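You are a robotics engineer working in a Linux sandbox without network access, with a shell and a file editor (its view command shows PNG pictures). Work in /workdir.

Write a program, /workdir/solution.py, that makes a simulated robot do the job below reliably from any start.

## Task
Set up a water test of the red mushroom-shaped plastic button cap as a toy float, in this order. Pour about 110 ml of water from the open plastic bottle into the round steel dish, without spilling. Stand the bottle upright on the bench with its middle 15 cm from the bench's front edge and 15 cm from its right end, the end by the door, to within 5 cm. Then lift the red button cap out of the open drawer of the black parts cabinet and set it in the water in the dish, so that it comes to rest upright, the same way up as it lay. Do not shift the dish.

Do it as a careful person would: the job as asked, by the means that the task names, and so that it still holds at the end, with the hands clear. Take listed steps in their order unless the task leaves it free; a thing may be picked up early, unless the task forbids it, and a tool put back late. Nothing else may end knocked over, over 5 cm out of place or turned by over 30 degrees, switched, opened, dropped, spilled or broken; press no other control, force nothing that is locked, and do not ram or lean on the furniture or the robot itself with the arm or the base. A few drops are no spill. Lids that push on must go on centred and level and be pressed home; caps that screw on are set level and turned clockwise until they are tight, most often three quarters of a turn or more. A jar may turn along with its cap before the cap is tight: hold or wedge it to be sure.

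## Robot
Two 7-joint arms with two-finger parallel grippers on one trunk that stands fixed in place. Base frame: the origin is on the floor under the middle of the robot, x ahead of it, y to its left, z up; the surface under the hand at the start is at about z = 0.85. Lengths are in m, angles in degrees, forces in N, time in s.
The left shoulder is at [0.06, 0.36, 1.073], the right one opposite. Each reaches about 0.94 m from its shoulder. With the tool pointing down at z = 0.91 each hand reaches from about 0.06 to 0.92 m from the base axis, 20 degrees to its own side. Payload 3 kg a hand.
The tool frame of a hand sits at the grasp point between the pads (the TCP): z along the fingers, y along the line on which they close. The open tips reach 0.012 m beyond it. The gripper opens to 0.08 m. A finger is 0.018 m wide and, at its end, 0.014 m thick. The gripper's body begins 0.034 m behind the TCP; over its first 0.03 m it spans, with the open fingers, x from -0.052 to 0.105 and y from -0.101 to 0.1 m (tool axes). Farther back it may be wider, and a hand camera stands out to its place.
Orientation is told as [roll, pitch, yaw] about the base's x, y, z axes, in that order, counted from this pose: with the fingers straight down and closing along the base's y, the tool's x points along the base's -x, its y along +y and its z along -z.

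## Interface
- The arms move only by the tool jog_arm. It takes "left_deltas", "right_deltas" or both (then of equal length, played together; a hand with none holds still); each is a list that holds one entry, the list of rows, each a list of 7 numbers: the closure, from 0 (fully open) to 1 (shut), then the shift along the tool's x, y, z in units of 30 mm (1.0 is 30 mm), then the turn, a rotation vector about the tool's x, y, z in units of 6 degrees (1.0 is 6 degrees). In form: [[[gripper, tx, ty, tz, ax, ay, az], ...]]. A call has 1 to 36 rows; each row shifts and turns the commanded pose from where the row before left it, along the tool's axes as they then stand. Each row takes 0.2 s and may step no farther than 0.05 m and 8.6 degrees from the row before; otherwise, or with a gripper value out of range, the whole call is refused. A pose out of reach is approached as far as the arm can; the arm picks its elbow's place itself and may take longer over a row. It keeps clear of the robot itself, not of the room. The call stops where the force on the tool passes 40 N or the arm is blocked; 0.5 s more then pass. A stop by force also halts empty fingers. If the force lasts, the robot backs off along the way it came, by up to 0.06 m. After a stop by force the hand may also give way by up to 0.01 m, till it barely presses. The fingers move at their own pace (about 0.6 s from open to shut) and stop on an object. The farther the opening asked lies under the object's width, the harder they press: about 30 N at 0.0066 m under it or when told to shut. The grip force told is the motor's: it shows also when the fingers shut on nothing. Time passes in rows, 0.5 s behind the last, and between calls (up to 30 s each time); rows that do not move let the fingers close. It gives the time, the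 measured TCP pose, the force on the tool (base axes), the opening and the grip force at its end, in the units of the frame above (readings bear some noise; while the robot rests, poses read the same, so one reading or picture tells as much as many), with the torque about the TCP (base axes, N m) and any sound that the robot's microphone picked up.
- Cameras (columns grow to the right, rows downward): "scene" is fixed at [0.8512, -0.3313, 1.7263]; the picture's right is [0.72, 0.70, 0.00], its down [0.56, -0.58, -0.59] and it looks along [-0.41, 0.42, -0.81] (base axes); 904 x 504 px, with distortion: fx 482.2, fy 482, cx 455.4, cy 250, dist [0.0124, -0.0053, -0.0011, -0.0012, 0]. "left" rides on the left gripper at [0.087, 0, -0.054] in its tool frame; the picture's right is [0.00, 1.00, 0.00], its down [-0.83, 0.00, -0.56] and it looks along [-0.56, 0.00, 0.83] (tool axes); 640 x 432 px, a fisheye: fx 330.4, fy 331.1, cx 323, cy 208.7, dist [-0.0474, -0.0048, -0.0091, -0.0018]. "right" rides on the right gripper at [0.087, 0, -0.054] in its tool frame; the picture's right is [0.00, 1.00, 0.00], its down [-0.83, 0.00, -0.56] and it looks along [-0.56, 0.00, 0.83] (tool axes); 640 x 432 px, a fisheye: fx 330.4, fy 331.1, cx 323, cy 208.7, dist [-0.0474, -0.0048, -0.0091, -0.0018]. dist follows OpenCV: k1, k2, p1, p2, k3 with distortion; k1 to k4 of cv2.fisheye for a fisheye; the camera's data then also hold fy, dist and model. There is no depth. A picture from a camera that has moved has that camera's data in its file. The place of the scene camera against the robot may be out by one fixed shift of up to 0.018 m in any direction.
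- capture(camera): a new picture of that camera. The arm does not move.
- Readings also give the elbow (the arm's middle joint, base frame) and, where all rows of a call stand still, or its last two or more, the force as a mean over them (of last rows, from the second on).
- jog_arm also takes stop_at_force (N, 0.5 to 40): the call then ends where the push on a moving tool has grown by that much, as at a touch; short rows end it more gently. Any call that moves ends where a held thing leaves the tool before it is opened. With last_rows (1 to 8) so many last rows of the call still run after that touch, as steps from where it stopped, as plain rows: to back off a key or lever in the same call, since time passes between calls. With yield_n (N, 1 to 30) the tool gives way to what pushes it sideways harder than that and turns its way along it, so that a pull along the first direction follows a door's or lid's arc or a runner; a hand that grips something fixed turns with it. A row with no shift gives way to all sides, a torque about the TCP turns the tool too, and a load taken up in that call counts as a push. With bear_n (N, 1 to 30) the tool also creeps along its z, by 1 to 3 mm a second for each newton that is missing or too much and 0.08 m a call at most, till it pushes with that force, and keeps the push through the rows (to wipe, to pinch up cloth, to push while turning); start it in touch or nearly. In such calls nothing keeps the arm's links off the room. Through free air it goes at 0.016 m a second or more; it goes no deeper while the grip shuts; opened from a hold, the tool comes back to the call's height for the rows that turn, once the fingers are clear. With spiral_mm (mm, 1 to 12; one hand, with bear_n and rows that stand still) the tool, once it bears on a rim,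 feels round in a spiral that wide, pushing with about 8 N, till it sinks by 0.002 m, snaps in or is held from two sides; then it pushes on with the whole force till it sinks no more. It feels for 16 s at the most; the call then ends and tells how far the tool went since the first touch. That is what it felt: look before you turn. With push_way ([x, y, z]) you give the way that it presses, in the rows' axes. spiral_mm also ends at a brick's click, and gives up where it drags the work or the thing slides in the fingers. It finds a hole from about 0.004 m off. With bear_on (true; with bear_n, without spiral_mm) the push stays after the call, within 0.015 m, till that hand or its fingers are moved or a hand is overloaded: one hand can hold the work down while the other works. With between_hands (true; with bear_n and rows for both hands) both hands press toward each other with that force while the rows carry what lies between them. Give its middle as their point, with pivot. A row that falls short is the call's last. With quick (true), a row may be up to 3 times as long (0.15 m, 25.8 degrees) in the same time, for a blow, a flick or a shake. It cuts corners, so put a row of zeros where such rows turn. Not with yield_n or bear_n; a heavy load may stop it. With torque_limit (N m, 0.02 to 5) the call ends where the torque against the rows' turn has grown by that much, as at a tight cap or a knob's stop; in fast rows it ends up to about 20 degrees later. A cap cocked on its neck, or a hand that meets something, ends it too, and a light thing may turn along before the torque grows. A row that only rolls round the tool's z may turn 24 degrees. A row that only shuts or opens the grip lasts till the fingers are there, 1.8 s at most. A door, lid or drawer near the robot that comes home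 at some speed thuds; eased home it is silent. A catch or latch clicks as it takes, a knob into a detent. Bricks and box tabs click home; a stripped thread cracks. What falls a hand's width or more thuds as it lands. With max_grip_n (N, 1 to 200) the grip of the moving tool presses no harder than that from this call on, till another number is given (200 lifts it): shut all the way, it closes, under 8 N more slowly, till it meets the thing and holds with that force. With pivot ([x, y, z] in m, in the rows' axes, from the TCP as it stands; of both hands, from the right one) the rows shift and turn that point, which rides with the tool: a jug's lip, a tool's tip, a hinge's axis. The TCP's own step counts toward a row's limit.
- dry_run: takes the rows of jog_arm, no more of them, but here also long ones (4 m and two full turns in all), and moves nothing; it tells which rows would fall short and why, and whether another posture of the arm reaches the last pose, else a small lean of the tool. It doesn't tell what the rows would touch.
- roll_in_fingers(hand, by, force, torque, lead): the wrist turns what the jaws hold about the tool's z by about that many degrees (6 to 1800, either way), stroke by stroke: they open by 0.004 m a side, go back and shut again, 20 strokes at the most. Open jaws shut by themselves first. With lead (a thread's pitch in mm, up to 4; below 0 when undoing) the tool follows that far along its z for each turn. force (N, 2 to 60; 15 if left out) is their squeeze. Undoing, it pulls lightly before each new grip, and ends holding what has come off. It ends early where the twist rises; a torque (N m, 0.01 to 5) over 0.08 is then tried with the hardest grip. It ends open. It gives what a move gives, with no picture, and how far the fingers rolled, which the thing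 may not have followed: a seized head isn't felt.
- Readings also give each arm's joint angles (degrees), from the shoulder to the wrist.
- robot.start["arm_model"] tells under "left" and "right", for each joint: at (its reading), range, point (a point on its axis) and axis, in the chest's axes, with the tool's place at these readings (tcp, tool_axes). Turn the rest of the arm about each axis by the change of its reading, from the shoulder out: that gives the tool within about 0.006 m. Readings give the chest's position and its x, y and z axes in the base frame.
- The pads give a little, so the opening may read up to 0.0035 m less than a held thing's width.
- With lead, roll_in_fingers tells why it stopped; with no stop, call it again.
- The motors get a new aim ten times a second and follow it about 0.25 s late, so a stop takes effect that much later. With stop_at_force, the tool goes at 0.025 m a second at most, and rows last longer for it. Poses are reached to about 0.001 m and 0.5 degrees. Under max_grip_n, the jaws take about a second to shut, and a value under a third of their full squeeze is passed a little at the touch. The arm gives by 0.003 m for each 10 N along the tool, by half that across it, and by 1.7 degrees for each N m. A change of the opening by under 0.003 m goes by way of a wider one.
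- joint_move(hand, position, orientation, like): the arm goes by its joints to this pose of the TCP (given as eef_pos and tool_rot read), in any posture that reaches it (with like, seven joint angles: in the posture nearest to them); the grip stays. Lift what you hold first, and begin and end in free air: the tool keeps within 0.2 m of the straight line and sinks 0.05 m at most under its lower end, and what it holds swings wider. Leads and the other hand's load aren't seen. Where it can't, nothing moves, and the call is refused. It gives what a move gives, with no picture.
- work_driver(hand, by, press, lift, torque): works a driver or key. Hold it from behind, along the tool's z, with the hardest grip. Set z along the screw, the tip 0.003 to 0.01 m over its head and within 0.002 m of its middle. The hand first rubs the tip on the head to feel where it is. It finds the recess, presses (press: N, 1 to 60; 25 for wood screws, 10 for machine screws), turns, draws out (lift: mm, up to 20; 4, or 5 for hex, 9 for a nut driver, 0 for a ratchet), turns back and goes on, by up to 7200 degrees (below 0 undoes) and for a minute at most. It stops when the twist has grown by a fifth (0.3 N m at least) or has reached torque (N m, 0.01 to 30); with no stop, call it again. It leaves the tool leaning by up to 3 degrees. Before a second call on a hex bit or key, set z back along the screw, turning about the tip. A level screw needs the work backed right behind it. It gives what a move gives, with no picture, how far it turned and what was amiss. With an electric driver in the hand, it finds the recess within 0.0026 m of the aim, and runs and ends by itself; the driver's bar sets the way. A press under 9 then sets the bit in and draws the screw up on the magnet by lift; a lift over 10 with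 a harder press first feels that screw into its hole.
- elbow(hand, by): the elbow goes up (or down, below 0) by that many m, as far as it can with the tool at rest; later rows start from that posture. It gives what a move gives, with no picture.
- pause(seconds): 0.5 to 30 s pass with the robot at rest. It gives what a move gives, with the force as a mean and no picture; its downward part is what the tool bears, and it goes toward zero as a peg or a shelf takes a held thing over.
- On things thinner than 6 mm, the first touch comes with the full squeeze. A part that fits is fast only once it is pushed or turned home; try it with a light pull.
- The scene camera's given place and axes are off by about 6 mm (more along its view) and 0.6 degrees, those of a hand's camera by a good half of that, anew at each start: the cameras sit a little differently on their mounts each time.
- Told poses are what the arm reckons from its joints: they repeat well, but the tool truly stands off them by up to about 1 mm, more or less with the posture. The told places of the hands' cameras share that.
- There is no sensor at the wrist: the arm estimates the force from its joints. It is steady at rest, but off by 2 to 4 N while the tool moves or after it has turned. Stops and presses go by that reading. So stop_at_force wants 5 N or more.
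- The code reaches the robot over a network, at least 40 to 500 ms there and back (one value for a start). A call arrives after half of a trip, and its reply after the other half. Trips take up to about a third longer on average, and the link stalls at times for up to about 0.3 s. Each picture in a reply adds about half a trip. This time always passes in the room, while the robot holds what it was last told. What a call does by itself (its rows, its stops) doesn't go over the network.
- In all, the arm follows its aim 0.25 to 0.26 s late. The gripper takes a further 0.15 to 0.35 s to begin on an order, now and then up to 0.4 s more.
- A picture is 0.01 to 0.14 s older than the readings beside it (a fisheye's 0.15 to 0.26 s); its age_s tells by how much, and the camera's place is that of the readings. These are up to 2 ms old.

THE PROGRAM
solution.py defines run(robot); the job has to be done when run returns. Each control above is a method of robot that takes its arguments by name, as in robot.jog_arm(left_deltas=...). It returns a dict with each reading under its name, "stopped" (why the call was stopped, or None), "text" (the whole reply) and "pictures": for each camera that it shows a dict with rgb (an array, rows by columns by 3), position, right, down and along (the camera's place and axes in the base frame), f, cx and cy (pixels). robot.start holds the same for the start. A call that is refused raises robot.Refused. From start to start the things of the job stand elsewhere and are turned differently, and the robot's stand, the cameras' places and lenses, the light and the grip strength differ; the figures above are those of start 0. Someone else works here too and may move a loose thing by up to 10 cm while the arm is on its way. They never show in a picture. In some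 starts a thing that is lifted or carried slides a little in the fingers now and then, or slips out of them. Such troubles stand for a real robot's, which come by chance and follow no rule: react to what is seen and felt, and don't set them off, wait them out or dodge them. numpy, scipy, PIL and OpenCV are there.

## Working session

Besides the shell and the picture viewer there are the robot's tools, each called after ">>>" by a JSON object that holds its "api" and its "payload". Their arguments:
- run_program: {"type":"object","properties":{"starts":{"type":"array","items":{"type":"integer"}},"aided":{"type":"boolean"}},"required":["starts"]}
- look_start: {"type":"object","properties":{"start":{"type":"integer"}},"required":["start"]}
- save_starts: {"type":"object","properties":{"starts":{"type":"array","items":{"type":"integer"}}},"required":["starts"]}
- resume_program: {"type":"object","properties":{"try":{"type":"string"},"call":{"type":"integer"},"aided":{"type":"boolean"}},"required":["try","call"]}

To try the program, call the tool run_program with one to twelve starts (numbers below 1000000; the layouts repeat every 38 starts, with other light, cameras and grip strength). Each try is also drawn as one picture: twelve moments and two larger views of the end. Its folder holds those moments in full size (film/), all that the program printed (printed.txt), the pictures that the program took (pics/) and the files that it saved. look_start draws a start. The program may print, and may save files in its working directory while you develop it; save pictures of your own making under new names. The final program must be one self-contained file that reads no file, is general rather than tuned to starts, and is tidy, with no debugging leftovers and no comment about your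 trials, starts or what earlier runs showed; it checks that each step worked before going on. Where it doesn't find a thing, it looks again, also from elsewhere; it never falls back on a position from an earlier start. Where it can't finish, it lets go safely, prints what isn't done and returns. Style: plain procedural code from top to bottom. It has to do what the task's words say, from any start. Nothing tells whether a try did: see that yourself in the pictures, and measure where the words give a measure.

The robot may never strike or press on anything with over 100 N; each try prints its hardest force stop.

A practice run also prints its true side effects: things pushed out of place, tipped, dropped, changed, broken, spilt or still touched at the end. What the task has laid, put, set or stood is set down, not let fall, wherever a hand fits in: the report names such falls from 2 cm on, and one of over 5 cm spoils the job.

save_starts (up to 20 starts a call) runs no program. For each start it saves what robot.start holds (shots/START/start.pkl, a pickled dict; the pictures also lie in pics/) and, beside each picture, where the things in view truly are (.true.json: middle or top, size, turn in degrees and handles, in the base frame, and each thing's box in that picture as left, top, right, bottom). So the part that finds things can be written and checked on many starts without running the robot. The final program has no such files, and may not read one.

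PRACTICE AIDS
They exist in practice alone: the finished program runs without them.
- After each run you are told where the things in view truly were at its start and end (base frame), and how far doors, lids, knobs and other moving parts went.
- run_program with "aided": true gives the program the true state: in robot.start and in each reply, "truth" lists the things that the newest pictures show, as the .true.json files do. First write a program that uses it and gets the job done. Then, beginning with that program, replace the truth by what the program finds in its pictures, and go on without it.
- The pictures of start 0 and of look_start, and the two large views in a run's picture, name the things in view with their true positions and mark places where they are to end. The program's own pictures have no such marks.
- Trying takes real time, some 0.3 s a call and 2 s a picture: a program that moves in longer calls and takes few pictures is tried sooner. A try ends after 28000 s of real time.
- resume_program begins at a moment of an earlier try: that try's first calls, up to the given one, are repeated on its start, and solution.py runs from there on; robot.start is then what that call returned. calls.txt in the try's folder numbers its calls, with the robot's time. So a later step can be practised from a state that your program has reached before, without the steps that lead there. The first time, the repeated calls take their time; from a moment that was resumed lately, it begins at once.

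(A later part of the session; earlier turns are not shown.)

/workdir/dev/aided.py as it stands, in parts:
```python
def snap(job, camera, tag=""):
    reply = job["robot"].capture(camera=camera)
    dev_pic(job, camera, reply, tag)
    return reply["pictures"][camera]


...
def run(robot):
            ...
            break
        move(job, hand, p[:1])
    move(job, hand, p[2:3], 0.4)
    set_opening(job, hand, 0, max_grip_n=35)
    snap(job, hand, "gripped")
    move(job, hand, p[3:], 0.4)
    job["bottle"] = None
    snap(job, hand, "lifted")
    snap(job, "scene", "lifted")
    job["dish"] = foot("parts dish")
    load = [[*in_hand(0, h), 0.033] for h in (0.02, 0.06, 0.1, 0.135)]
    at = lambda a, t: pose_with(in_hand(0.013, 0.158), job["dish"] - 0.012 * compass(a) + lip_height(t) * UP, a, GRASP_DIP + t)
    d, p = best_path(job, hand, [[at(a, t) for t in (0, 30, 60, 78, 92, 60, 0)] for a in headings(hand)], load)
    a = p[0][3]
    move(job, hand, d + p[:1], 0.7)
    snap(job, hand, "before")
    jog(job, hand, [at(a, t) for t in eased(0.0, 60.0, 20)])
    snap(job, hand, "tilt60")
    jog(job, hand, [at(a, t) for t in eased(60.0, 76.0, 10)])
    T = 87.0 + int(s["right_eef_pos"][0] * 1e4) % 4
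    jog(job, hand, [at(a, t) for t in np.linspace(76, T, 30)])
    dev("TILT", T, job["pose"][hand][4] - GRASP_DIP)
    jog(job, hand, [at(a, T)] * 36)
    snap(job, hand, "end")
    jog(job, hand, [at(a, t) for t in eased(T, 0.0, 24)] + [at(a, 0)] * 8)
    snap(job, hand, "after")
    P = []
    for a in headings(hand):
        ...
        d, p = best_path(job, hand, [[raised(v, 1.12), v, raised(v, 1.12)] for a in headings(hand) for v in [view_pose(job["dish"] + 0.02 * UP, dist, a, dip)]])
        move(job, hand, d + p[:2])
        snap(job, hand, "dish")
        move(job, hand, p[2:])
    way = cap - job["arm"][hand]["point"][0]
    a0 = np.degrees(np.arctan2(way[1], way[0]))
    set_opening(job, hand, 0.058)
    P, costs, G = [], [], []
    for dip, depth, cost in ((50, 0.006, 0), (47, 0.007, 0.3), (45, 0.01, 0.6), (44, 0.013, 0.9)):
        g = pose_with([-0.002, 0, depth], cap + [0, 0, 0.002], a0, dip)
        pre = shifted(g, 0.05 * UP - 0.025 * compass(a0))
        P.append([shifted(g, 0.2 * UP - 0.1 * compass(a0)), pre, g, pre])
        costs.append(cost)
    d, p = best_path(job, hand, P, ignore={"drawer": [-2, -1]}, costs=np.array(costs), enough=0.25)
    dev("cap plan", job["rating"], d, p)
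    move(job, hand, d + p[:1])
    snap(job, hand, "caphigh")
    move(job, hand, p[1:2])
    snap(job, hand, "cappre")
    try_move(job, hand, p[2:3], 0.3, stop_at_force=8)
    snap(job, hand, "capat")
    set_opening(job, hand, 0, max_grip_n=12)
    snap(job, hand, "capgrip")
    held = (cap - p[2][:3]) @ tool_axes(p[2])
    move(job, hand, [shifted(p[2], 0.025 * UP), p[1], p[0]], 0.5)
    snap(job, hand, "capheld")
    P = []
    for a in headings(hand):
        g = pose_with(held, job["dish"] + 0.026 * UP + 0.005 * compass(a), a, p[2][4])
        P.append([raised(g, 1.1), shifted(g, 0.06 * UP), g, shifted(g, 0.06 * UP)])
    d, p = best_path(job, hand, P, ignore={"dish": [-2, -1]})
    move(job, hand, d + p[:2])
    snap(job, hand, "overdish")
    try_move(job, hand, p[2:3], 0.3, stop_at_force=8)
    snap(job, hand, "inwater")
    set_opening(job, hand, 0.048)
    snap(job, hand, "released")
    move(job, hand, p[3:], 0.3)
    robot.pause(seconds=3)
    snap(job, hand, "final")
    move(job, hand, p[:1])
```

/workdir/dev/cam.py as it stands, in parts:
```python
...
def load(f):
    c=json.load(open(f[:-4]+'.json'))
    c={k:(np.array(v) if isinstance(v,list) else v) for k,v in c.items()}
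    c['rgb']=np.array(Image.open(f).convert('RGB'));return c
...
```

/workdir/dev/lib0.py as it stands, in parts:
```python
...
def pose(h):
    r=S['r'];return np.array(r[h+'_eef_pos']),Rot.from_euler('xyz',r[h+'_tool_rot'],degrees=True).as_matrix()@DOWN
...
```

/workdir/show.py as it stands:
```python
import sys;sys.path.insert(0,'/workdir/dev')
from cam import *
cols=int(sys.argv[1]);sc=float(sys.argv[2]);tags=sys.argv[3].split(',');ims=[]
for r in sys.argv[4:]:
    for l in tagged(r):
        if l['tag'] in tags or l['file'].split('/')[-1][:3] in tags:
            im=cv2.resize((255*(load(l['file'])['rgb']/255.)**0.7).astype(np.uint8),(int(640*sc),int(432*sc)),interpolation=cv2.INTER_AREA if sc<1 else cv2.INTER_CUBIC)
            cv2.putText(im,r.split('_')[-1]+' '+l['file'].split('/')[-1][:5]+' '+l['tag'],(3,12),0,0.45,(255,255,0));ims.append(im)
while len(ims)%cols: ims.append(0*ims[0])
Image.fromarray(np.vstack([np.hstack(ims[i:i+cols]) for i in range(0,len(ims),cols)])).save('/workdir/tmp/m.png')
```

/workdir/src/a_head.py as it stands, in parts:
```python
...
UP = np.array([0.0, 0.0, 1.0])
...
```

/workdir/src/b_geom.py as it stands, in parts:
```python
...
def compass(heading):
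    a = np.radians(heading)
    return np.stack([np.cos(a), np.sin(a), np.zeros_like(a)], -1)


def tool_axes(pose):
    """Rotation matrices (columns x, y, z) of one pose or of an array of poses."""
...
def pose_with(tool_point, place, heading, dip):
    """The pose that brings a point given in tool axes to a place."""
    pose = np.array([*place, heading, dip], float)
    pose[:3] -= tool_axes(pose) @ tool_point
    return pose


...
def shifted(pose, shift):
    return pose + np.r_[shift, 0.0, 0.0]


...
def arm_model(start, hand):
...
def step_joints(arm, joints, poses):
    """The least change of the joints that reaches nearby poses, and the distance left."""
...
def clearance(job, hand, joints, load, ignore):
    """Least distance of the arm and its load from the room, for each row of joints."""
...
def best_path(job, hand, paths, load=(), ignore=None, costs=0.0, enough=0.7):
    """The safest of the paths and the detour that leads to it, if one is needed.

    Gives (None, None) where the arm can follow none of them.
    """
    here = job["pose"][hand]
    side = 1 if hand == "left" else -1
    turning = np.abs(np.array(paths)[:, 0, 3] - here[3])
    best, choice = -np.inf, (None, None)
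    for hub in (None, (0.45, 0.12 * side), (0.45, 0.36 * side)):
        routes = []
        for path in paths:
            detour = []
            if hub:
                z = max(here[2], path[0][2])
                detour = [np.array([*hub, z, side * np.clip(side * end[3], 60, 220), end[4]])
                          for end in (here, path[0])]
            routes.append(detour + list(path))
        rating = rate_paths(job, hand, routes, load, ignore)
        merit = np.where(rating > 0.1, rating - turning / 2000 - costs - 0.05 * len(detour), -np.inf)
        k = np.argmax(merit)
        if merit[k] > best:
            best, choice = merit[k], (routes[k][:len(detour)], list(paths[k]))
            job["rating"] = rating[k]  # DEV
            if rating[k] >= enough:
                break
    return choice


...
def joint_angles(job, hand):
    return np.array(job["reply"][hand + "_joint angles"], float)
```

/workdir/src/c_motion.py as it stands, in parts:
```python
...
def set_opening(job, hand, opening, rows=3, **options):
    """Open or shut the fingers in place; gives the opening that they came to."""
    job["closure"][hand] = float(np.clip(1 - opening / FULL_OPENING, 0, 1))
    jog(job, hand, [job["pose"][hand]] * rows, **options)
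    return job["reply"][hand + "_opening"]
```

View /workdir/tmp/m.png

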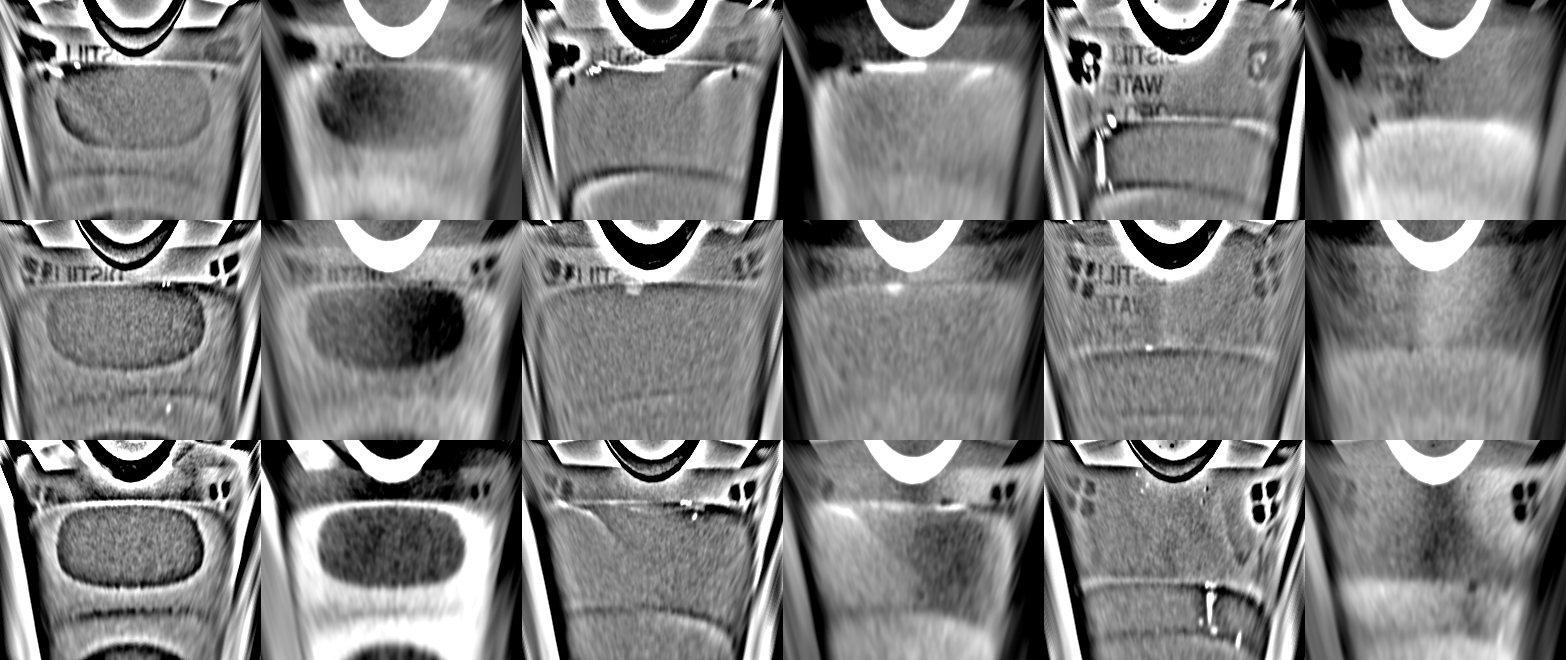

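```bash
cd /workdir; tail -2 runs/007_start30/log.txt | cut -c1-200; python3 - <<'E'
import pickle
exec(open('/workdir/src/a_head.py').read()+open('/workdir/src/b_geom.py').read())
np.set_printoptions(precision=4,suppress=True,linewidth=200)
s=pickle.load(open('/workdir/shots/30/start.pkl','rb'));arm=arm_model(s,'right')
cap=np.array([0.927,-0.029,0.909]);way=cap-arm['point'][0];a0=np.degrees(np.arctan2(way[1],way[0]))
P=arm['point'];print(np.linalg.norm(P[3]-P[0]),np.linalg.norm(P[4]-P[3]),(P[4]-arm['tcp'])@arm['tool'])
for dip in (50,47,45,42,40,37,35):
    g=pose_with([-0.002,0,0.008],cap,a0,dip);w=g[:3]+tool_axes(g)@[-0.088,0,-0.207]
    print(dip,0.7194-np.linalg.norm(w-P[0]))
E
```

```text
  jog r 92.8 3 [   0.606    0.086    1.12  -240.044   14.896] err [ 0.2  1.1  0.2  0.  -0.3] q [ 8 33 20 83 65 84 67] F [0.6, -0.8, -1.4] o 0.0581 0.0  
cap plan 0.5765404845969182 None None
0.32657228909461994 0.3927549441287012 [ 0.0859 -0.0189 -0.2071]
50 -0.00673236440774061
47 -0.002200468356668095
45 0.00039113201376739237
42 0.003616760215719661
40 0.00531750884485338
37 0.0071824842164073255
35 0.007963357070653099
```

```bash
cd /workdir; python3 - <<'E'
s=open('src/b_geom.py').read()
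s=s.replace('''                detour = [np.array([*hub, z, side * np.clip(side * end[3], 60, 220), end[4]])
                          for end in (here, path[0])]''','''                detour = [np.array([*hub, z, side * np.clip(side * end[3], 60, 220),
                                    end[4] if len(load) else 70.0]) for end in (here, path[0])]''')
open('src/b_geom.py','w').write(s)
s=open('dev/aided.py').read()
s=s.replace("((50, 0.006, 0), (47, 0.007, 0.3), (45, 0.01, 0.6), (44, 0.013, 0.9))","((50, 0.006, 0), (46, 0.007, 0.05), (42, 0.009, 0.1))")
s=s.replace("T = 87.0","T = 90.0").replace("set_opening(job, hand, 0, max_grip_n=12)","set_opening(job, hand, 0, 8, max_grip_n=12)").replace("0.026 * UP + 0.005","0.021 * UP + 0.005")
s=s.replace('''    snap(job, "scene", "lifted")\n''','').replace('''    snap(job, hand, "capat")\n''','').replace('''    snap(job, hand, "released")\n''','').replace('''    snap(job, hand, "inwater")\n''','')
open('dev/aided.py','w').write(s)
E
python3 - <<'E'
import pickle
exec(open('/workdir/src/a_head.py').read()+open('/workdir/src/b_geom.py').read())
np.set_printoptions(precision=4,suppress=True,linewidth=200)
s=pickle.load(open('/workdir/shots/30/start.pkl','rb'))
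for cap in ([0.927,-0.029,0.907],[0.877,-0.029,0.907],[0.777,-0.029,0.907]):
  cap=np.array(cap)
  job=dict(reply=s,arm={h:arm_model(s,h) for h in('left','right')},pose={'right':np.array([0.606,0.086,1.12,-240,15])},bottle=None,dish=None,lid=None)
  s['right_joint angles']=[ 8,33,20,83,65,84,67];s['left_joint angles']=[-50,-30,0,130,0,80,0]
  job["boxes"] = dict(cabinet=(cap + [0.06, -0.075, -0.06], cap + [0.3, 0.43, 0.34]), drawer=(cap + [-0.058, -0.06, -0.06], cap + [0.07, 0.06, 0.012]))
  way=cap-job['arm']['right']['point'][0];a0=np.degrees(np.arctan2(way[1],way[0]));P=[]
  for dip, depth, cost in ((50, 0.006, 0), (46, 0.007, 0.05), (42, 0.009, 0.1)):
        g = pose_with([-0.002, 0, depth], cap + [0, 0, 0.002], a0, dip)
        pre = shifted(g, 0.05 * UP - 0.025 * compass(a0))
        job['rating']=None;d,p=best_path(job,'right',[[shifted(g, 0.2 * UP - 0.1 * compass(a0)), pre, g, pre]],ignore={"drawer": [-2, -1]},enough=0.25);print(dip,job['rating'],d)
E
python3 dev/plan_test.py 2;  cat src/a_head.py src/b_geom.py src/c_motion.py src/dev.py dev/aided.py > solution.py
```

```text
50 None None
46 0.2810266442388446 [array([   0.45,   -0.36,    1.12, -220.  ,   70.  ]), array([  0.45,  -0.36,   1.12, -60.  ,  70.  ])]
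42 0.38306939970847903 [array([   0.45,   -0.12,    1.12, -220.  ,   70.  ]), array([  0.45,  -0.12,   1.12, -60.  ,  70.  ])]
50 0.4897030594296256 [array([   0.45,   -0.12,    1.12, -220.  ,   70.  ]), array([  0.45,  -0.12,   1.12, -60.  ,  70.  ])]
46 0.5727064117838088 [array([   0.45,   -0.12,    1.12, -220.  ,   70.  ]), array([  0.45,  -0.12,   1.12, -60.  ,  70.  ])]
42 0.2109743396122008 [array([   0.45,   -0.12,    1.12, -220.  ,   70.  ]), array([  0.45,  -0.12,   1.12, -60.  ,  70.  ])]
50 None None
46 None None
42 None None  File "/workdir/dev/plan_test.py", line 27
    boxes=dict(enumerate([(cap+[0.06,-0.075,-0.06],cap+[0.3,0.43,0.34]),(cap+[-0.058,-0.06,-0.06],cap+[0.07,0.06,0.012]))])))
                                                                                                                        ^
SyntaxError: closing parenthesis ')' does not match opening parenthesis '['
```

```bash
cd /workdir; sed -i 's/0.012\]))\])))$/0.012])])))/' dev/plan_test.py; cat > dev/why.py <<'E'
def why(job,hand,path,load=(),near=()):
    arm=job['arm'][hand];q=joint_angles(job,hand)[None];here=job['pose'][hand]
    for p in path:
        for k,s in enumerate(np.linspace(0,1,31)):
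            q,m=step_joints(arm,q,(here+s*(p-here))[None])
            if k in(10,20,30): print((here+s*(p-here)).round(2),q[0].round(),m.round(4),clearance(job,hand,q,np.reshape(load,(-1,4)),near).round(3))
        here=p
E
python3 - <<'E'
import pickle
exec(open('/workdir/src/a_head.py').read()+open('/workdir/src/b_geom.py').read()+open('/workdir/dev/why.py').read())
np.set_printoptions(precision=4,suppress=True,linewidth=200)
s=pickle.load(open('/workdir/shots/30/start.pkl','rb'))
cap=np.array([0.777,-0.029,0.907])
job=dict(reply=s,arm={h:arm_model(s,h) for h in('left','right')},pose={'right':np.r_[s['right_eef_pos'],-180,90]},bottle=None,dish=None,lid=None)
s['left_joint angles']=[-50,-30,0,130,0,80,0]
job["boxes"] = dict(cabinet=(cap + [0.06, -0.075, -0.06], cap + [0.3, 0.43, 0.34]), drawer=(cap + [-0.058, -0.06, -0.06], cap + [0.07, 0.06, 0.012]))
for a0 in (24,0):
    g = pose_with([-0.002, 0, 0.006], cap + [0, 0, 0.002], a0, 50)
    why(job,'right',[np.array([0.45,-0.12,1.12,-60,70]),shifted(g, 0.2 * UP - 0.1 * compass(a0)),g],near=['drawer'])
E
```

```text
[   0.51   -0.2     1.19 -140.     83.33] [ 13. -12.   7. 114.  -1.  85. -21.] [0.] [0.248]
[   0.48   -0.16    1.15 -100.     76.67] [ 19. -13.  10. 119.  -8.  82. -50.] [0.] [0.255]
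[  0.45  -0.12   1.12 -60.    70.  ] [ 25. -16.  13. 129. -17.  70. -76.] [0.] [0.226]
[  0.53  -0.1    1.12 -32.    63.33] [ 25. -10.  10. 126. -28.  55. -99.] [0.] [0.245]
[ 0.61 -0.09  1.12 -4.   56.67] [  23.   -2.    6.  124.  -32.   34. -124.] [0.] [0.168]
[ 0.68 -0.07  1.11 24.   50.  ] [  16.    8.    8.  117.   -5.   14. -175.] [0.] [0.104]
[ 0.71 -0.06  1.05 24.   50.  ] [  19.   19.    6.  113.  -10.    8. -172.] [0.] [0.074]
[ 0.74 -0.04  0.98 24.   50.  ] [  21.   30.    3.  106.  -11.    4. -170.] [0.] [0.043]
[ 0.77 -0.03  0.91 24.   50.  ] [  22.   42.    1.   97.  -11.    1. -170.] [0.] [0.013]
[   0.51   -0.2     1.19 -140.     83.33] [ 13. -12.   7. 114.  -1.  85. -21.] [0.] [0.248]
[   0.48   -0.16    1.15 -100.     76.67] [ 19. -13.  10. 119.  -8.  82. -50.] [0.] [0.255]
[  0.45  -0.12   1.12 -60.    70.  ] [ 25. -16.  13. 129. -17.  70. -76.] [0.] [0.226]
[  0.52  -0.09   1.12 -40.    63.33] [ 25.  -7.  12. 122. -28.  61. -90.] [0.] [0.252]
[  0.6   -0.06   1.12 -20.    56.67] [  23.    2.   11.  116.  -38.   48. -103.] [0.] [0.177]
[ 0.67 -0.03  1.11  0.   50.  ] [  21.   11.   10.  109.  -43.   31. -119.] [0.] [0.11]
[ 0.71 -0.03  1.05  0.   50.  ] [  21.   21.    7.  105.  -49.   26. -113.] [0.] [0.077]
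[ 0.74 -0.03  0.98  0.   50.  ] [  22.   31.    4.   99.  -54.   22. -109.] [0.] [0.044]
[ 0.77 -0.03  0.91  0.   50.  ] [  23.   42.    1.   90.  -57.   19. -107.] [0.] [0.01]
```

```bash
cd /workdir; python3 - <<'E'
s=open('dev/aided.py').read()
a=s.index("    for dip, depth, cost in");b=s.index("    d, p = best_path(job, hand, P, ignore={\"drawer\"")
s=s[:a]+'''    for dip, depth, cost in ((50, 0.006, 0), (46, 0.007, 0.1), (42, 0.009, 0.15)):
      for a in (0.0, a0 / 2, a0):
        g = pose_with([-0.002, 0, depth], cap + [0, 0, 0.002], a, dip)
        pre = shifted(g, 0.05 * UP - 0.025 * compass(a))
        P.append([shifted(g, 0.2 * UP - 0.1 * compass(a)), pre, g, pre])
        costs.append(cost)
'''+s[b:]
open('dev/aided.py','w').write(s)
E
cat src/a_head.py src/b_geom.py src/c_motion.py src/dev.py dev/aided.py > solution.py; python3 dev/plan_test.py 2
```

```text
4 [ 0.68 -0.11] [0.48 0.4 ] [-260.    1.   nan   -1.] 1.5s
16 [ 0.5  -0.11] [0.51 0.35] [-190.      1.     40.      0.52  -60.      1.  ] 2.9s
```

>>> {"api": "run_program", "payload": {"starts": [30,34,3,26,5,14], "aided": true}}

```text
start 30: the program crashed; ended at 93 s after 47 calls; force stops 0; side effects: none; picture: runs/008_start30/film.png
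truly, at the start (base frame, m): distilled water bottle middle [0.437, -0.218, 0.929], turned 145.0 degrees; parts dish middle [0.565, 0.156, 0.867], turned -62.0 degrees; bench front strip top [0.46, 0.6, 0.85], turned -90.0 degrees; mushroom button cap middle [0.927, -0.029, 0.907], turned -90.0 degrees; lid middle [0.65, -0.23, 0.858], turned -90.0 degrees; sweep button middle [0.637, 0.508, 0.883], slid to -0.0 (shut 0.0, open 0.003); battery pack middle [0.691, 0.512, 0.896], turned -90.0 degrees; servo tester switch middle [0.637, 0.544, 0.882], turned to -12.0 degrees (shut -12.0, open 12.0)
truly, at the end (base frame, m): distilled water bottle middle [0.479, -0.219, 0.929], turned 95.0 degrees; parts dish middle [0.565, 0.156, 0.867], turned -62.0 degrees; bench front strip top [0.46, 0.6, 0.85], turned -90.0 degrees; mushroom button cap middle [0.927, -0.029, 0.907], turned -90.0 degrees; lid middle [0.65, -0.23, 0.858], turned -90.0 degrees; project box middle [0.927, -0.029, 0.886], turned -90.0 degrees; bottom-row far-right drawer middle [0.953, -0.029, 0.889], slid to 0.115 (shut 0.0, open 0.118); control knob middle [1.017, 0.104, 0.956], turned -76.0 degrees; battery box middle [1.024, -0.021, 1.013], turned -91.0 degrees
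truly, parts that move: sweep button slides from 0 (shut) to 3 (open) mm: -0 at the start, -0 to -0 on the way, -0 at the end; servo tester switch turns from -12 (shut) to 12 (open) degrees: -12 at the start, -12 to -12 on the way, -12 at the end; wire drawer slides from 0 (shut) to 118 (open) mm: 0 at the start, 0 to 0 on the way, 0 at the end; caps drawer slides from 0 (shut) to 118 (open) mm: 0 at the start, 0 to 0 on the way, 0 at the end; gears drawer slides from 0 (shut) to 118 (open) mm: 0 at the start, 0 to 0 on the way, 0 at the end; servos drawer slides from 0 (shut) to 118 (open) mm: 0 at the start, 0 to 0 on the way, 0 at the end; batteries drawer slides from 0 (shut) to 118 (open) mm: 0 at the start, 0 to 0 on the way, 0 at the end; fifth-lowest-row fourth-from-left drawer slides from 0 (shut) to 118 (open) mm: 0 at the start, 0 to 0 on the way, 0 at the end
Traceback (most recent call last):
  File "solution.py", line 456, in run
    move(job, hand, d + p[:1])
                        ~^^^^
TypeError: 'NoneType' object is not subscriptable

start 34: the program crashed; ended at 138 s after 59 calls; force stops 0; side effects: button red is still touched; picture: runs/008_start34/film.png
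truly, at the start (base frame, m): distilled water bottle middle [0.43, -0.024, 0.929], turned -145.0 degrees; parts dish middle [0.283, 0.188, 0.867], turned 123.0 degrees; bench front strip top [0.31, 0.6, 0.85], turned -90.0 degrees; mushroom button cap middle [0.777, -0.029, 0.907], turned -90.0 degrees; lid middle [0.5, -0.23, 0.858], turned -90.0 degrees; wire drawer middle [0.918, 0.209, 1.2], slid to 0.0 (shut 0.0, open 0.118); gears drawer middle [0.919, 0.239, 1.157], slid to 0.0 (shut 0.0, open 0.118); boards drawer middle [0.918, 0.329, 1.2], slid to 0.0 (shut 0.0, open 0.118); terminals drawer middle [0.919, 0.299, 1.157], slid to 0.0 (shut 0.0, open 0.118); caps drawer middle [0.919, 0.18, 1.157], slid to 0.0 (shut 0.0, open 0.118); fifth-lowest-row third-from-left drawer middle [0.919, 0.239, 1.112], slid to 0.0 (shut 0.0, open 0.118); fifth-lowest-row second-from-left drawer middle [0.919, 0.299, 1.112], slid to 0.0 (shut 0.0, open 0.118); relays drawer middle [0.919, 0.358, 1.157], slid to 0.0 (shut 0.0, open 0.118); fifth-lowest-row fourth-from-left drawer middle [0.919, 0.18, 1.112], slid to 0.0 (shut 0.0, open 0.118); servos drawer middle [0.919, 0.12, 1.157], slid to 0.0 (shut 0.0, open 0.118); fourth-lowest-row third-from-left drawer middle [0.919, 0.239, 1.067], slid to 0.0 (shut 0.0, open 0.118)
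truly, at the end (base frame, m): distilled water bottle middle [0.329, -0.22, 0.929], turned -135.0 degrees; parts dish middle [0.283, 0.188, 0.867], turned 123.0 degrees; bench front strip top [0.31, 0.6, 0.85], turned -90.0 degrees; mushroom button cap middle [0.288, 0.188, 0.988], turned -90.0 degrees; alcohol dispenser dish middle [0.5, 0.9, 0.95], slid to -0.0 (shut 0.0, open 0.007); servo angle dial middle [0.491, 0.588, 0.889], turned to -0.0 degrees (shut -90.0, open 90.0); jumper wire middle [0.457, 0.628, 0.852], turned 50.0 degrees; servo horn middle [0.549, 0.578, 0.921], turned to -0.0 degrees (shut -92.0, open 92.0); jumper wire middle [0.479, 0.751, 0.852], turned -55.0 degrees; sweep button middle [0.487, 0.508, 0.883], slid to -0.0 (shut 0.0, open 0.003); servo tester switch middle [0.487, 0.544, 0.882], turned to -12.0 degrees (shut -12.0, open 12.0); flux brush middle [0.488, 0.825, 0.866], turned -32.0 degrees; practice board middle [0.52, 0.69, 0.858], turned -86.0 degrees; jumper wire middle [0.52, 0.779, 0.852], turned -15.0 degrees; alcohol dispenser middle [0.5, 0.9, 0.894], turned -90.0 degrees; servo tester middle [0.515, 0.55, 0.884], turned -90.0 degrees
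truly, parts that move: wire drawer slides from 0 (shut) to 118 (open) mm: 0 at the start, 0 to 0 on the way, 0 at the end; gears drawer slides from 0 (shut) to 118 (open) mm: 0 at the start, 0 to 0 on the way, 0 at the end; boards drawer slides from 0 (shut) to 118 (open) mm: 0 at the start, 0 to 0 on the way, 0 at the end; terminals drawer slides from 0 (shut) to 118 (open) mm: 0 at the start, 0 to 0 on the way, 0 at the end; caps drawer slides from 0 (shut) to 118 (open) mm: 0 at the start, 0 to 0 on the way, 0 at the end; fifth-lowest-row third-from-left drawer slides from 0 (shut) to 118 (open) mm: 0 at the start, 0 to 0 on the way, 0 at the end; fifth-lowest-row second-from-left drawer slides from 0 (shut) to 118 (open) mm: 0 at the start, 0 to 0 on the way, 0 at the end; relays drawer slides from 0 (shut) to 118 (open) mm: 0 at the start, 0 to 0 on the way, 0 at the end
Traceback (most recent call last):
  File "solution.py", line 471, in run
    move(job, hand, d + p[:2])
    ~~~~^^^^^^^^^^^^^^^^^^^^^^
  File "solution.py", line 302, in move
    raise Unfinished(f"the {hand} arm was stopped ({stopped})")
<run_path>.Unfinished: the right arm was stopped (the arm fell short)

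start 3: the program ran to its end; ended at 143 s after 67 calls; force stops 0; side effects: none; picture: runs/008_start3/film.png
truly, at the start (base frame, m): distilled water bottle middle [0.662, -0.147, 0.929], turned 29.0 degrees; parts dish middle [0.399, -0.052, 0.867], turned -6.0 degrees; bench front strip top [0.36, 0.65, 0.85], turned -90.0 degrees; mushroom button cap middle [0.827, 0.021, 0.907], turned -90.0 degrees; lid middle [0.55, -0.18, 0.858], turned -90.0 degrees; batteries drawer middle [0.968, 0.14, 1.2], slid to 0.0 (shut 0.0, open 0.118); bolts drawer middle [0.969, 0.111, 1.157], slid to 0.0 (shut 0.0, open 0.118); nuts drawer middle [0.969, 0.051, 1.157], slid to 0.0 (shut 0.0, open 0.118); proto drawer middle [0.968, 0.021, 1.2], slid to 0.0 (shut 0.0, open 0.118); servos drawer middle [0.969, 0.17, 1.157], slid to 0.0 (shut 0.0, open 0.118); fifth-lowest-row sixth-from-left drawer middle [0.969, 0.111, 1.112], slid to 0.0 (shut 0.0, open 0.118); fifth-lowest-row seventh-from-left drawer middle [0.969, 0.051, 1.112], slid to 0.0 (shut 0.0, open 0.118); fifth-lowest-row fifth-from-left drawer middle [0.969, 0.17, 1.112], slid to 0.0 (shut 0.0, open 0.118); motors drawer middle [0.969, -0.009, 1.157], slid to 0.0 (shut 0.0, open 0.118); caps drawer middle [0.969, 0.23, 1.157], slid to 0.0 (shut 0.0, open 0.118); wire drawer middle [0.968, 0.26, 1.2], slid to 0.0 (shut 0.0, open 0.118)
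truly, at the end (base frame, m): distilled water bottle middle [0.38, -0.171, 0.929], turned 38.0 degrees; parts dish middle [0.399, -0.051, 0.867], turned -6.0 degrees; bench front strip top [0.36, 0.65, 0.85], turned -90.0 degrees; mushroom button cap middle [0.402, -0.056, 0.866], turned -102.0 degrees; lid middle [0.55, -0.18, 0.858], turned -90.0 degrees
truly, parts that move: batteries drawer slides from 0 (shut) to 118 (open) mm: 0 at the start, 0 to 0 on the way, 0 at the end; bolts drawer slides from 0 (shut) to 118 (open) mm: 0 at the start, 0 to 0 on the way, 0 at the end; nuts drawer slides from 0 (shut) to 118 (open) mm: 0 at the start, 0 to 0 on the way, 0 at the end; proto drawer slides from 0 (shut) to 118 (open) mm: 0 at the start, 0 to 0 on the way, 0 at the end; servos drawer slides from 0 (shut) to 118 (open) mm: 0 at the start, 0 to 0 on the way, 0 at the end; fifth-lowest-row sixth-from-left drawer slides from 0 (shut) to 118 (open) mm: 0 at the start, 0 to 0 on the way, 0 at the end; fifth-lowest-row seventh-from-left drawer slides from 0 (shut) to 118 (open) mm: 0 at the start, 0 to 0 on the way, 0 at the end; fifth-lowest-row fifth-from-left drawer slides from 0 (shut) to 118 (open) mm: 0 at the start, 0 to 0 on the way, 0 at the end

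start 26: the program ran to its end; ended at 155 s after 70 calls; force stops 0; side effects: none; picture: runs/008_start26/film.png
truly, at the start (base frame, m): distilled water bottle middle [0.732, 0.006, 0.929], turned -126.0 degrees; parts dish middle [0.52, -0.029, 0.867], turned 44.0 degrees; bench front strip top [0.41, 0.65, 0.85], turned -90.0 degrees; mushroom button cap middle [0.877, 0.021, 0.907], turned -90.0 degrees; lid middle [0.6, -0.18, 0.858], turned -90.0 degrees; battery pack middle [0.641, 0.562, 0.896], turned -90.0 degrees; sweep button middle [0.587, 0.558, 0.883], slid to -0.0 (shut 0.0, open 0.003); servo tester switch middle [0.587, 0.594, 0.882], turned to -12.0 degrees (shut -12.0, open 12.0); servo horn middle [0.649, 0.628, 0.921], turned to -0.0 degrees (shut -92.0, open 92.0); servo tester middle [0.615, 0.6, 0.884], turned -90.0 degrees; gears drawer middle [1.019, 0.289, 1.157], slid to 0.0 (shut 0.0, open 0.118); caps drawer middle [1.019, 0.23, 1.157], slid to 0.0 (shut 0.0, open 0.118); fifth-lowest-row third-from-left drawer middle [1.019, 0.289, 1.112], slid to 0.0 (shut 0.0, open 0.118); wire drawer middle [1.018, 0.26, 1.2], slid to 0.0 (shut 0.0, open 0.118); fifth-lowest-row fourth-from-left drawer middle [1.019, 0.23, 1.112], slid to 0.0 (shut 0.0, open 0.118); fourth-lowest-row third-from-left drawer middle [1.019, 0.289, 1.067], slid to 0.0 (shut 0.0, open 0.118)
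truly, at the end (base frame, m): distilled water bottle middle [0.428, -0.168, 0.929], turned -125.0 degrees; parts dish middle [0.519, -0.029, 0.867], turned 44.0 degrees; bench front strip top [0.41, 0.65, 0.85], turned -90.0 degrees; mushroom button cap middle [0.524, -0.025, 0.871], turned -99.0 degrees; lid middle [0.6, -0.18, 0.858], turned -90.0 degrees; project box middle [0.877, 0.021, 0.886], turned -90.0 degrees; bottom-row far-right drawer middle [0.903, 0.021, 0.889], slid to 0.115 (shut 0.0, open 0.118)
truly, parts that move: sweep button slides from 0 (shut) to 3 (open) mm: -0 at the start, -0 to -0 on the way, -0 at the end; servo tester switch turns from -12 (shut) to 12 (open) degrees: -12 at the start, -12 to -12 on the way, -12 at the end; servo horn turns from -92 (shut) to 92 (open) degrees: -0 at the start, -0 to -0 on the way, -0 at the end; gears drawer slides from 0 (shut) to 118 (open) mm: 0 at the start, 0 to 0 on the way, 0 at the end; caps drawer slides from 0 (shut) to 118 (open) mm: 0 at the start, 0 to 0 on the way, 0 at the end; fifth-lowest-row third-from-left drawer slides from 0 (shut) to 118 (open) mm: 0 at the start, 0 to 0 on the way, 0 at the end; wire drawer slides from 0 (shut) to 118 (open) mm: 0 at the start, 0 to 0 on the way, 0 at the end; fifth-lowest-row fourth-from-left drawer slides from 0 (shut) to 118 (open) mm: 0 at the start, 0 to 0 on the way, 0 at the end

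start 5: the program ran to its end; ended at 163 s after 66 calls; force stops 0; side effects: none; picture: runs/008_start5/film.png
truly, at the start (base frame, m): distilled water bottle middle [0.321, -0.159, 0.929], turned 19.0 degrees; parts dish middle [0.415, 0.044, 0.867], turned -138.0 degrees; bench front strip top [0.41, 0.55, 0.85], turned -90.0 degrees; mushroom button cap middle [0.877, -0.079, 0.907], turned -90.0 degrees; lid middle [0.6, -0.28, 0.858], turned -90.0 degrees; sweep button middle [0.587, 0.458, 0.883], slid to -0.0 (shut 0.0, open 0.003); battery pack middle [0.641, 0.462, 0.896], turned -90.0 degrees
truly, at the end (base frame, m): distilled water bottle middle [0.43, -0.27, 0.929], turned 19.0 degrees; parts dish middle [0.415, 0.044, 0.867], turned -138.0 degrees; bench front strip top [0.41, 0.55, 0.85], turned -90.0 degrees; mushroom button cap middle [0.421, 0.044, 0.87], turned -96.0 degrees; alcohol dispenser dish middle [0.6, 0.85, 0.95], slid to -0.0 (shut 0.0, open 0.007); lid middle [0.6, -0.28, 0.858], turned -90.0 degrees; jumper wire middle [0.578, 0.702, 0.852], turned -55.0 degrees; flux brush middle [0.588, 0.775, 0.866], turned -32.0 degrees; jumper wire middle [0.556, 0.578, 0.852], turned 50.0 degrees
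truly, parts that move: sweep button slides from 0 (shut) to 3 (open) mm: -0 at the start, -0 to -0 on the way, -0 at the end; fifth-lowest-row third-from-left drawer slides from 0 (shut) to 118 (open) mm: 0 at the start, 0 to 0 on the way, 0 at the end; fifth-lowest-row second-from-left drawer slides from 0 (shut) to 118 (open) mm: 0 at the start, 0 to 0 on the way, 0 at the end; fifth-lowest-row far-left drawer slides from 0 (shut) to 118 (open) mm: 0 at the start, 0 to 0 on the way, 0 at the end; fourth-lowest-row third-from-left drawer slides from 0 (shut) to 118 (open) mm: 0 at the start, 0 to 0 on the way, 0 at the end; batteries drawer slides from 0 (shut) to 118 (open) mm: 0 at the start, 0 to 0 on the way, 0 at the end; fourth-lowest-row second-from-left drawer slides from 0 (shut) to 118 (open) mm: 0 at the start, 0 to 0 on the way, 0 at the end; fourth-lowest-row fourth-from-left drawer slides from 0 (shut) to 118 (open) mm: 0 at the start, 0 to 0 on the way, 0 at the end

start 14: the program crashed; ended at 133 s after 59 calls; force stops 0; side effects: button red was dropped, not set down; picture: runs/008_start14/film.png
truly, at the start (base frame, m): distilled water bottle middle [0.401, -0.232, 0.929], turned 98.0 degrees; parts dish middle [0.318, 0.057, 0.867], turned 137.0 degrees; mushroom button cap middle [0.827, 0.021, 0.907], turned -90.0 degrees; breadboard middle [0.919, 0.17, 1.068], turned -90.0 degrees; thick tied wire coil middle [0.921, 0.048, 1.069], turned -60.0 degrees; angle bracket middle [0.929, 0.109, 1.063], turned -108.0 degrees; relay middle [0.91, -0.02, 1.11], turned -90.0 degrees; bolts drawer middle [0.969, 0.111, 1.157], slid to 0.0 (shut 0.0, open 0.118); battery box middle [0.924, 0.029, 1.013], turned -91.0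 degrees; fifth-lowest-row sixth-from-left drawer middle [0.969, 0.111, 1.112], slid to 0.0 (shut 0.0, open 0.118); wide printed plate middle [0.933, 0.14, 1.0], turned -90.0 degrees; nuts drawer middle [0.969, 0.051, 1.157], slid to 0.0 (shut 0.0, open 0.118); project box middle [0.827, 0.021, 0.886], turned -90.0 degrees; short socket strip middle [0.938, 0.143, 1.005], turned -104.0 degrees; fifth-lowest-row fifth-from-left drawer middle [0.969, 0.17, 1.112], slid to 0.0 (shut 0.0, open 0.118); fifth-lowest-row seventh-from-left drawer middle [0.969, 0.051, 1.112], slid to 0.0 (shut 0.0, open 0.118)
truly, at the end (base frame, m): distilled water bottle middle [0.38, -0.171, 0.929], turned 100.0 degrees; parts dish middle [0.318, 0.057, 0.867], turned 137.0 degrees; mushroom button cap middle [0.559, 0.294, 0.869], turned -22.0 degrees; relay middle [0.91, -0.02, 1.11], turned -90.0 degrees; project box middle [0.826, 0.021, 0.886], turned -90.0 degrees; thick tied wire coil middle [0.921, 0.048, 1.069], turned -60.0 degrees; angle bracket middle [0.929, 0.109, 1.063], turned -108.0 degrees; bottom-row far-right drawer middle [0.853, 0.021, 0.889], slid to 0.1155 (shut 0.0, open 0.118); breadboard middle [0.919, 0.17, 1.068], turned -90.0 degrees; battery box middle [0.924, 0.029, 1.013], turned -91.0 degrees; small heat sink middle [0.948, 0.111, 1.105], turned -80.0 degrees; lid middle [0.55, -0.18, 0.858], turned -90.0 degrees; wide printed plate middle [0.933, 0.14, 1.0], turned -90.0 degrees; long hex bolt middle [0.958, -0.003, 1.105], turned -5.0 degrees; narrow perfboard middle [0.93, 0.035, 0.962], turned -90.0 degrees; short socket strip middle [0.938, 0.143, 1.005], turned -104.0 degrees
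truly, parts that move: bolts drawer slides from 0 (shut) to 118 (open) mm: 0 at the start, 0 to 0 on the way, 0 at the end; fifth-lowest-row sixth-from-left drawer slides from 0 (shut) to 118 (open) mm: 0 at the start, 0 to 0 on the way, 0 at the end; nuts drawer slides from 0 (shut) to 118 (open) mm: 0 at the start, 0 to 0 on the way, 0 at the end; fifth-lowest-row fifth-from-left drawer slides from 0 (shut) to 118 (open) mm: 0 at the start, 0 to 0 on the way, 0 at the end; fifth-lowest-row seventh-from-left drawer slides from 0 (shut) to 118 (open) mm: 0 at the start, 0 to 0 on the way, 0 at the end; caps drawer slides from 0 (shut) to 118 (open) mm: 0 at the start, 0 to 0 on the way, 0 at the end; gears drawer slides from 0 (shut) to 118 (open) mm: 0 at the start, 0 to 0 on the way, 0 at the end; fifth-lowest-row fourth-from-left drawer slides from 0 (shut) to 118 (open) mm: 0 at the start, 0 to 0 on the way, 0 at the end
Traceback (most recent call last):
  File "solution.py", line 471, in run
    move(job, hand, d + p[:2])
    ~~~~^^^^^^^^^^^^^^^^^^^^^^
  File "solution.py", line 302, in move
    raise Unfinished(f"the {hand} arm was stopped ({stopped})")
<run_path>.Unfinished: the left arm was stopped (stopped in row 7 (left hand): the held thing left the tool; the commanded pose is now the measured one)
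```

```bash
cd /workdir; cat > lg <<'E'
#!/bin/bash
sed 's/\["[a-z]* joints allow[^]]*\]"\]//; s/"[a-z]* joints allow[^]]*\]"//; s/"pose": [^]]*\], //; s/  */ /g; s/\[ /[/g; s/"//g; s/, /,/g; s/; the commanded pose.*//' $1/log.txt
E
chmod +x lg; echo 30; ./lg runs/008_start30 | tail -2; echo 34; ./lg runs/008_start34 | tail -4 | cut -c1-420; echo 14; ./lg runs/008_start14 | tail -7 | cut -c1-300;  for s in 3 26 5; do echo $s; ./lg runs/008_start$s | grep -A4 overdish | cut -c1-170; done; grep TILT runs/008*/log.txt; python3 show.py 3 0.7 cappre,capgrip,capheld runs/008_start14 runs/008_start26
```

```text
30
 jog r 92.7 3 [0.606 0.085 1.12 -239.99 14.9 ] err [-0.1 0. 0.4 -0. -0.1] q [8 33 20 83 65 84 66] F [0.9,-0.5,-2.1] o 0.0581 0.0 
cap plan 0.5765404845966382 None None
34
PIC {camera: right,tag: capgrip,truth: {bottle: [0.329,-0.22,0.929,0],dish: [0.283,0.188,0.867,0],cap: [0.777,-0.029,0.907,0]}}
 jog r 132.4 20 [0.672 -0.029 1.117 -0.226 42.3 ] err [0.5 -0.1 0.2 -0.2 0.3] q [15 11 16 111 -61 28 -103] F [1.4,-2.0,0.3] o 0.0371 10.6 
PIC {camera: right,tag: capheld,truth: {bottle: [0.329,-0.22,0.929,0],dish: [0.283,0.188,0.867,0],cap: [0.678,-0.029,1.107,1]}}
 jog r 138.2 23 [0.283 0.188 0.998 0.049 42. ] err [0.3 -0.2 57.4 0. -0. ] q [42 14 38 121 -69 62 -58] F [0.7,-1.2,0.2] o 0.0371 9.7 ['right hand out of reach,approached as far as the arm can: row 21 (row 21: the arm would meet the other arm; short by 0.027 m and 0.0 degrees)']
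14
PIC {camera: left,tag: cappre,truth: {bottle: [0.38,-0.171,0.929,0],dish: [0.318,0.057,0.867,0],cap: [0.827,0.021,0.907,0]}}
 jog l 122.4 8 [0.822 0.023 0.92 -23.723 46.199] err [-1.6 0.8 4.7 0.1 0.2] q [-1 56 30 78 -67 14 -136] F [-1.2,-0.8,1.3] o 0.0577 0.1 stopped in row 8 (left hand): the force on the tool changed by as much as was asked
 jog l 124.7 8 [0.822 0.024 0.92 -24.139 46.1 ] err [-0.3 0.8 -0.2 -0.4 -0.1] q [-2 56 30 78 -67 13 -136] F [-3.4,1.0,-0.2] o 0.0366 11.2 
PIC {camera: left,tag: capgrip,truth: {bottle: [0.38,-0.171,0.929,0],dish: [0.318,0.057,0.867,0],cap: [0.827,0.022,0.907,0]}}
 jog l 129.8 20 [0.732 0.062 1.115 -23.669 46.1 ] err [-0.6 -0.4 -0.6 0.2 0.1] q [-24 25 51 106 -48 18 -147] F [-0.8,-0.3,-2.1] o 0.0366 11.5 
PIC {camera: left,tag: capheld,truth: {bottle: [0.38,-0.171,0.929,0],dish: [0.318,0.057,0.867,0],cap: [0.737,0.061,1.103,0]}}
 jog l 132.5 22 [0.602 0.059 1.112 -0.924 45.098] err [283.1 0.7 173.1 -50.9 -0.9] q [-17 -2 45 126 -53 22 -108] F [-2.0,1.8,0.5] o 0.0189 0.0 stopped in row 7 (left hand): the held thing left the tool
3
PIC {camera: left,tag: overdish,truth: {bottle: [0.38,-0.171,0.929,0],dish: [0.399,-0.052,0.867,0],cap: [0.404,-0.054,0.931,2],lid: [0.55,-0.18,0.858,0]}}
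 jog l 133.3 8 [0.399 -0.051 0.881 -19.875 41.7 ] err [0. 0.5 0.2 0.1 -0.3] q [21 15 31 138 -119 33 -41] F [1.2,0.9,0.4] o 0.0365 11.8 
 jog l 134.5 3 [0.399 -0.052 0.881 -19.875 41.8 ] err [0.2 -0.2 0.5 0. 0.1] q [21 15 31 138 -119 32 -41] F [1.6,-2.5,1.0] o 0.0473 0.0 
 jog l 136.7 8 [0.399 -0.051 0.94 -19.826 41.599] err [0.3 0.6 -0.6 0.2 -0.4] q [20 5 31 140 -108 26 -50] F [-0.3,-0.9,-1.7] o 0.0475 0.1 
PIC {camera: left,tag: final,truth: {bottle: [0.38,-0.171,0.929,0],dish: [0.399,-0.051,0.867,0],cap: [0.402,-0.056,0.866,0],lid: [0.55,-0.18,0.858,0]}}
26
PIC {camera: left,tag: overdish,truth: {bottle: [0.428,-0.168,0.929,0],dish: [0.52,-0.029,0.867,0],cap: [0.525,-0.029,0.931,1],lid: [0.6,-0.18,0.858,0]}}
 jog l 146.1 8 [0.52 -0.028 0.88 -9.874 42. ] err [0.3 0.7 -0.4 0.1 -0. ] q [22 22 19 126 -113 30 -48] F [3.7,1.0,-0.7] o 0.037 9.8 
 jog l 147.3 3 [0.52 -0.029 0.882 -9.8 42.1 ] err [0. -0.4 1.7 0.1 0.1] q [22 22 19 126 -113 30 -48] F [3.0,1.3,2.4] o 0.0478 0.0 
 jog l 149.5 8 [0.519 -0.028 0.938 -10.151 41.8 ] err [-0.5 0.5 -2. -0.2 -0.2] q [22 14 19 128 -104 26 -57] F [1.1,0.1,0.5] o 0.0479 0.0 
PIC {camera: left,tag: final,truth: {bottle: [0.428,-0.168,0.929,0],dish: [0.519,-0.029,0.867,0],cap: [0.524,-0.025,0.871,0],lid: [0.6,-0.18,0.858,0]}}
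5
PIC {camera: right,tag: overdish,truth: {bottle: [0.43,-0.27,0.929,0],dish: [0.415,0.044,0.867,0],cap: [0.421,0.045,0.93,0],lid: [0.6,-0.28,0.858,0]}}
 jog r 151.9 8 [0.415 0.043 0.88 -0.125 41.8 ] err [-0. -0.8 -0.1 -0.1 -0.2] q [31 16 25 136 -97 43 -42] F [0.6,1.2,2.2] o 0.0367 11.2 
 jog r 153.6 3 [0.415 0.043 0.881 -0.125 41.8 ] err [0.1 0.2 0.8 0. 0. ] q [31 16 25 136 -96 43 -43] F [1.0,1.1,3.2] o 0.0473 0.1 
 jog r 156.2 8 [0.415 0.044 0.94 -0.07 42.199] err [0.1 -0.4 -0.9 -0.1 0.2] q [30 7 26 138 -86 40 -53] F [-0.1,0.8,-0.4] o 0.0476 0.0 
PIC {camera: right,tag: final,truth: {bottle: [0.43,-0.27,0.929,0],dish: [0.415,0.044,0.867,0],cap: [0.421,0.044,0.87,0],lid: [0.6,-0.28,0.858,0]}}
runs/008_start14/log.txt:TILT 93.0 93.20017460969635
runs/008_start26/log.txt:TILT 93.0 93.30001953719908
runs/008_start3/log.txt:TILT 90.0 89.90001478024813
runs/008_start30/log.txt:TILT 93.0 93.2
runs/008_start34/log.txt:TILT 90.0 90.10013559977747
runs/008_start5/log.txt:TILT 93.0 92.70001871584826
```

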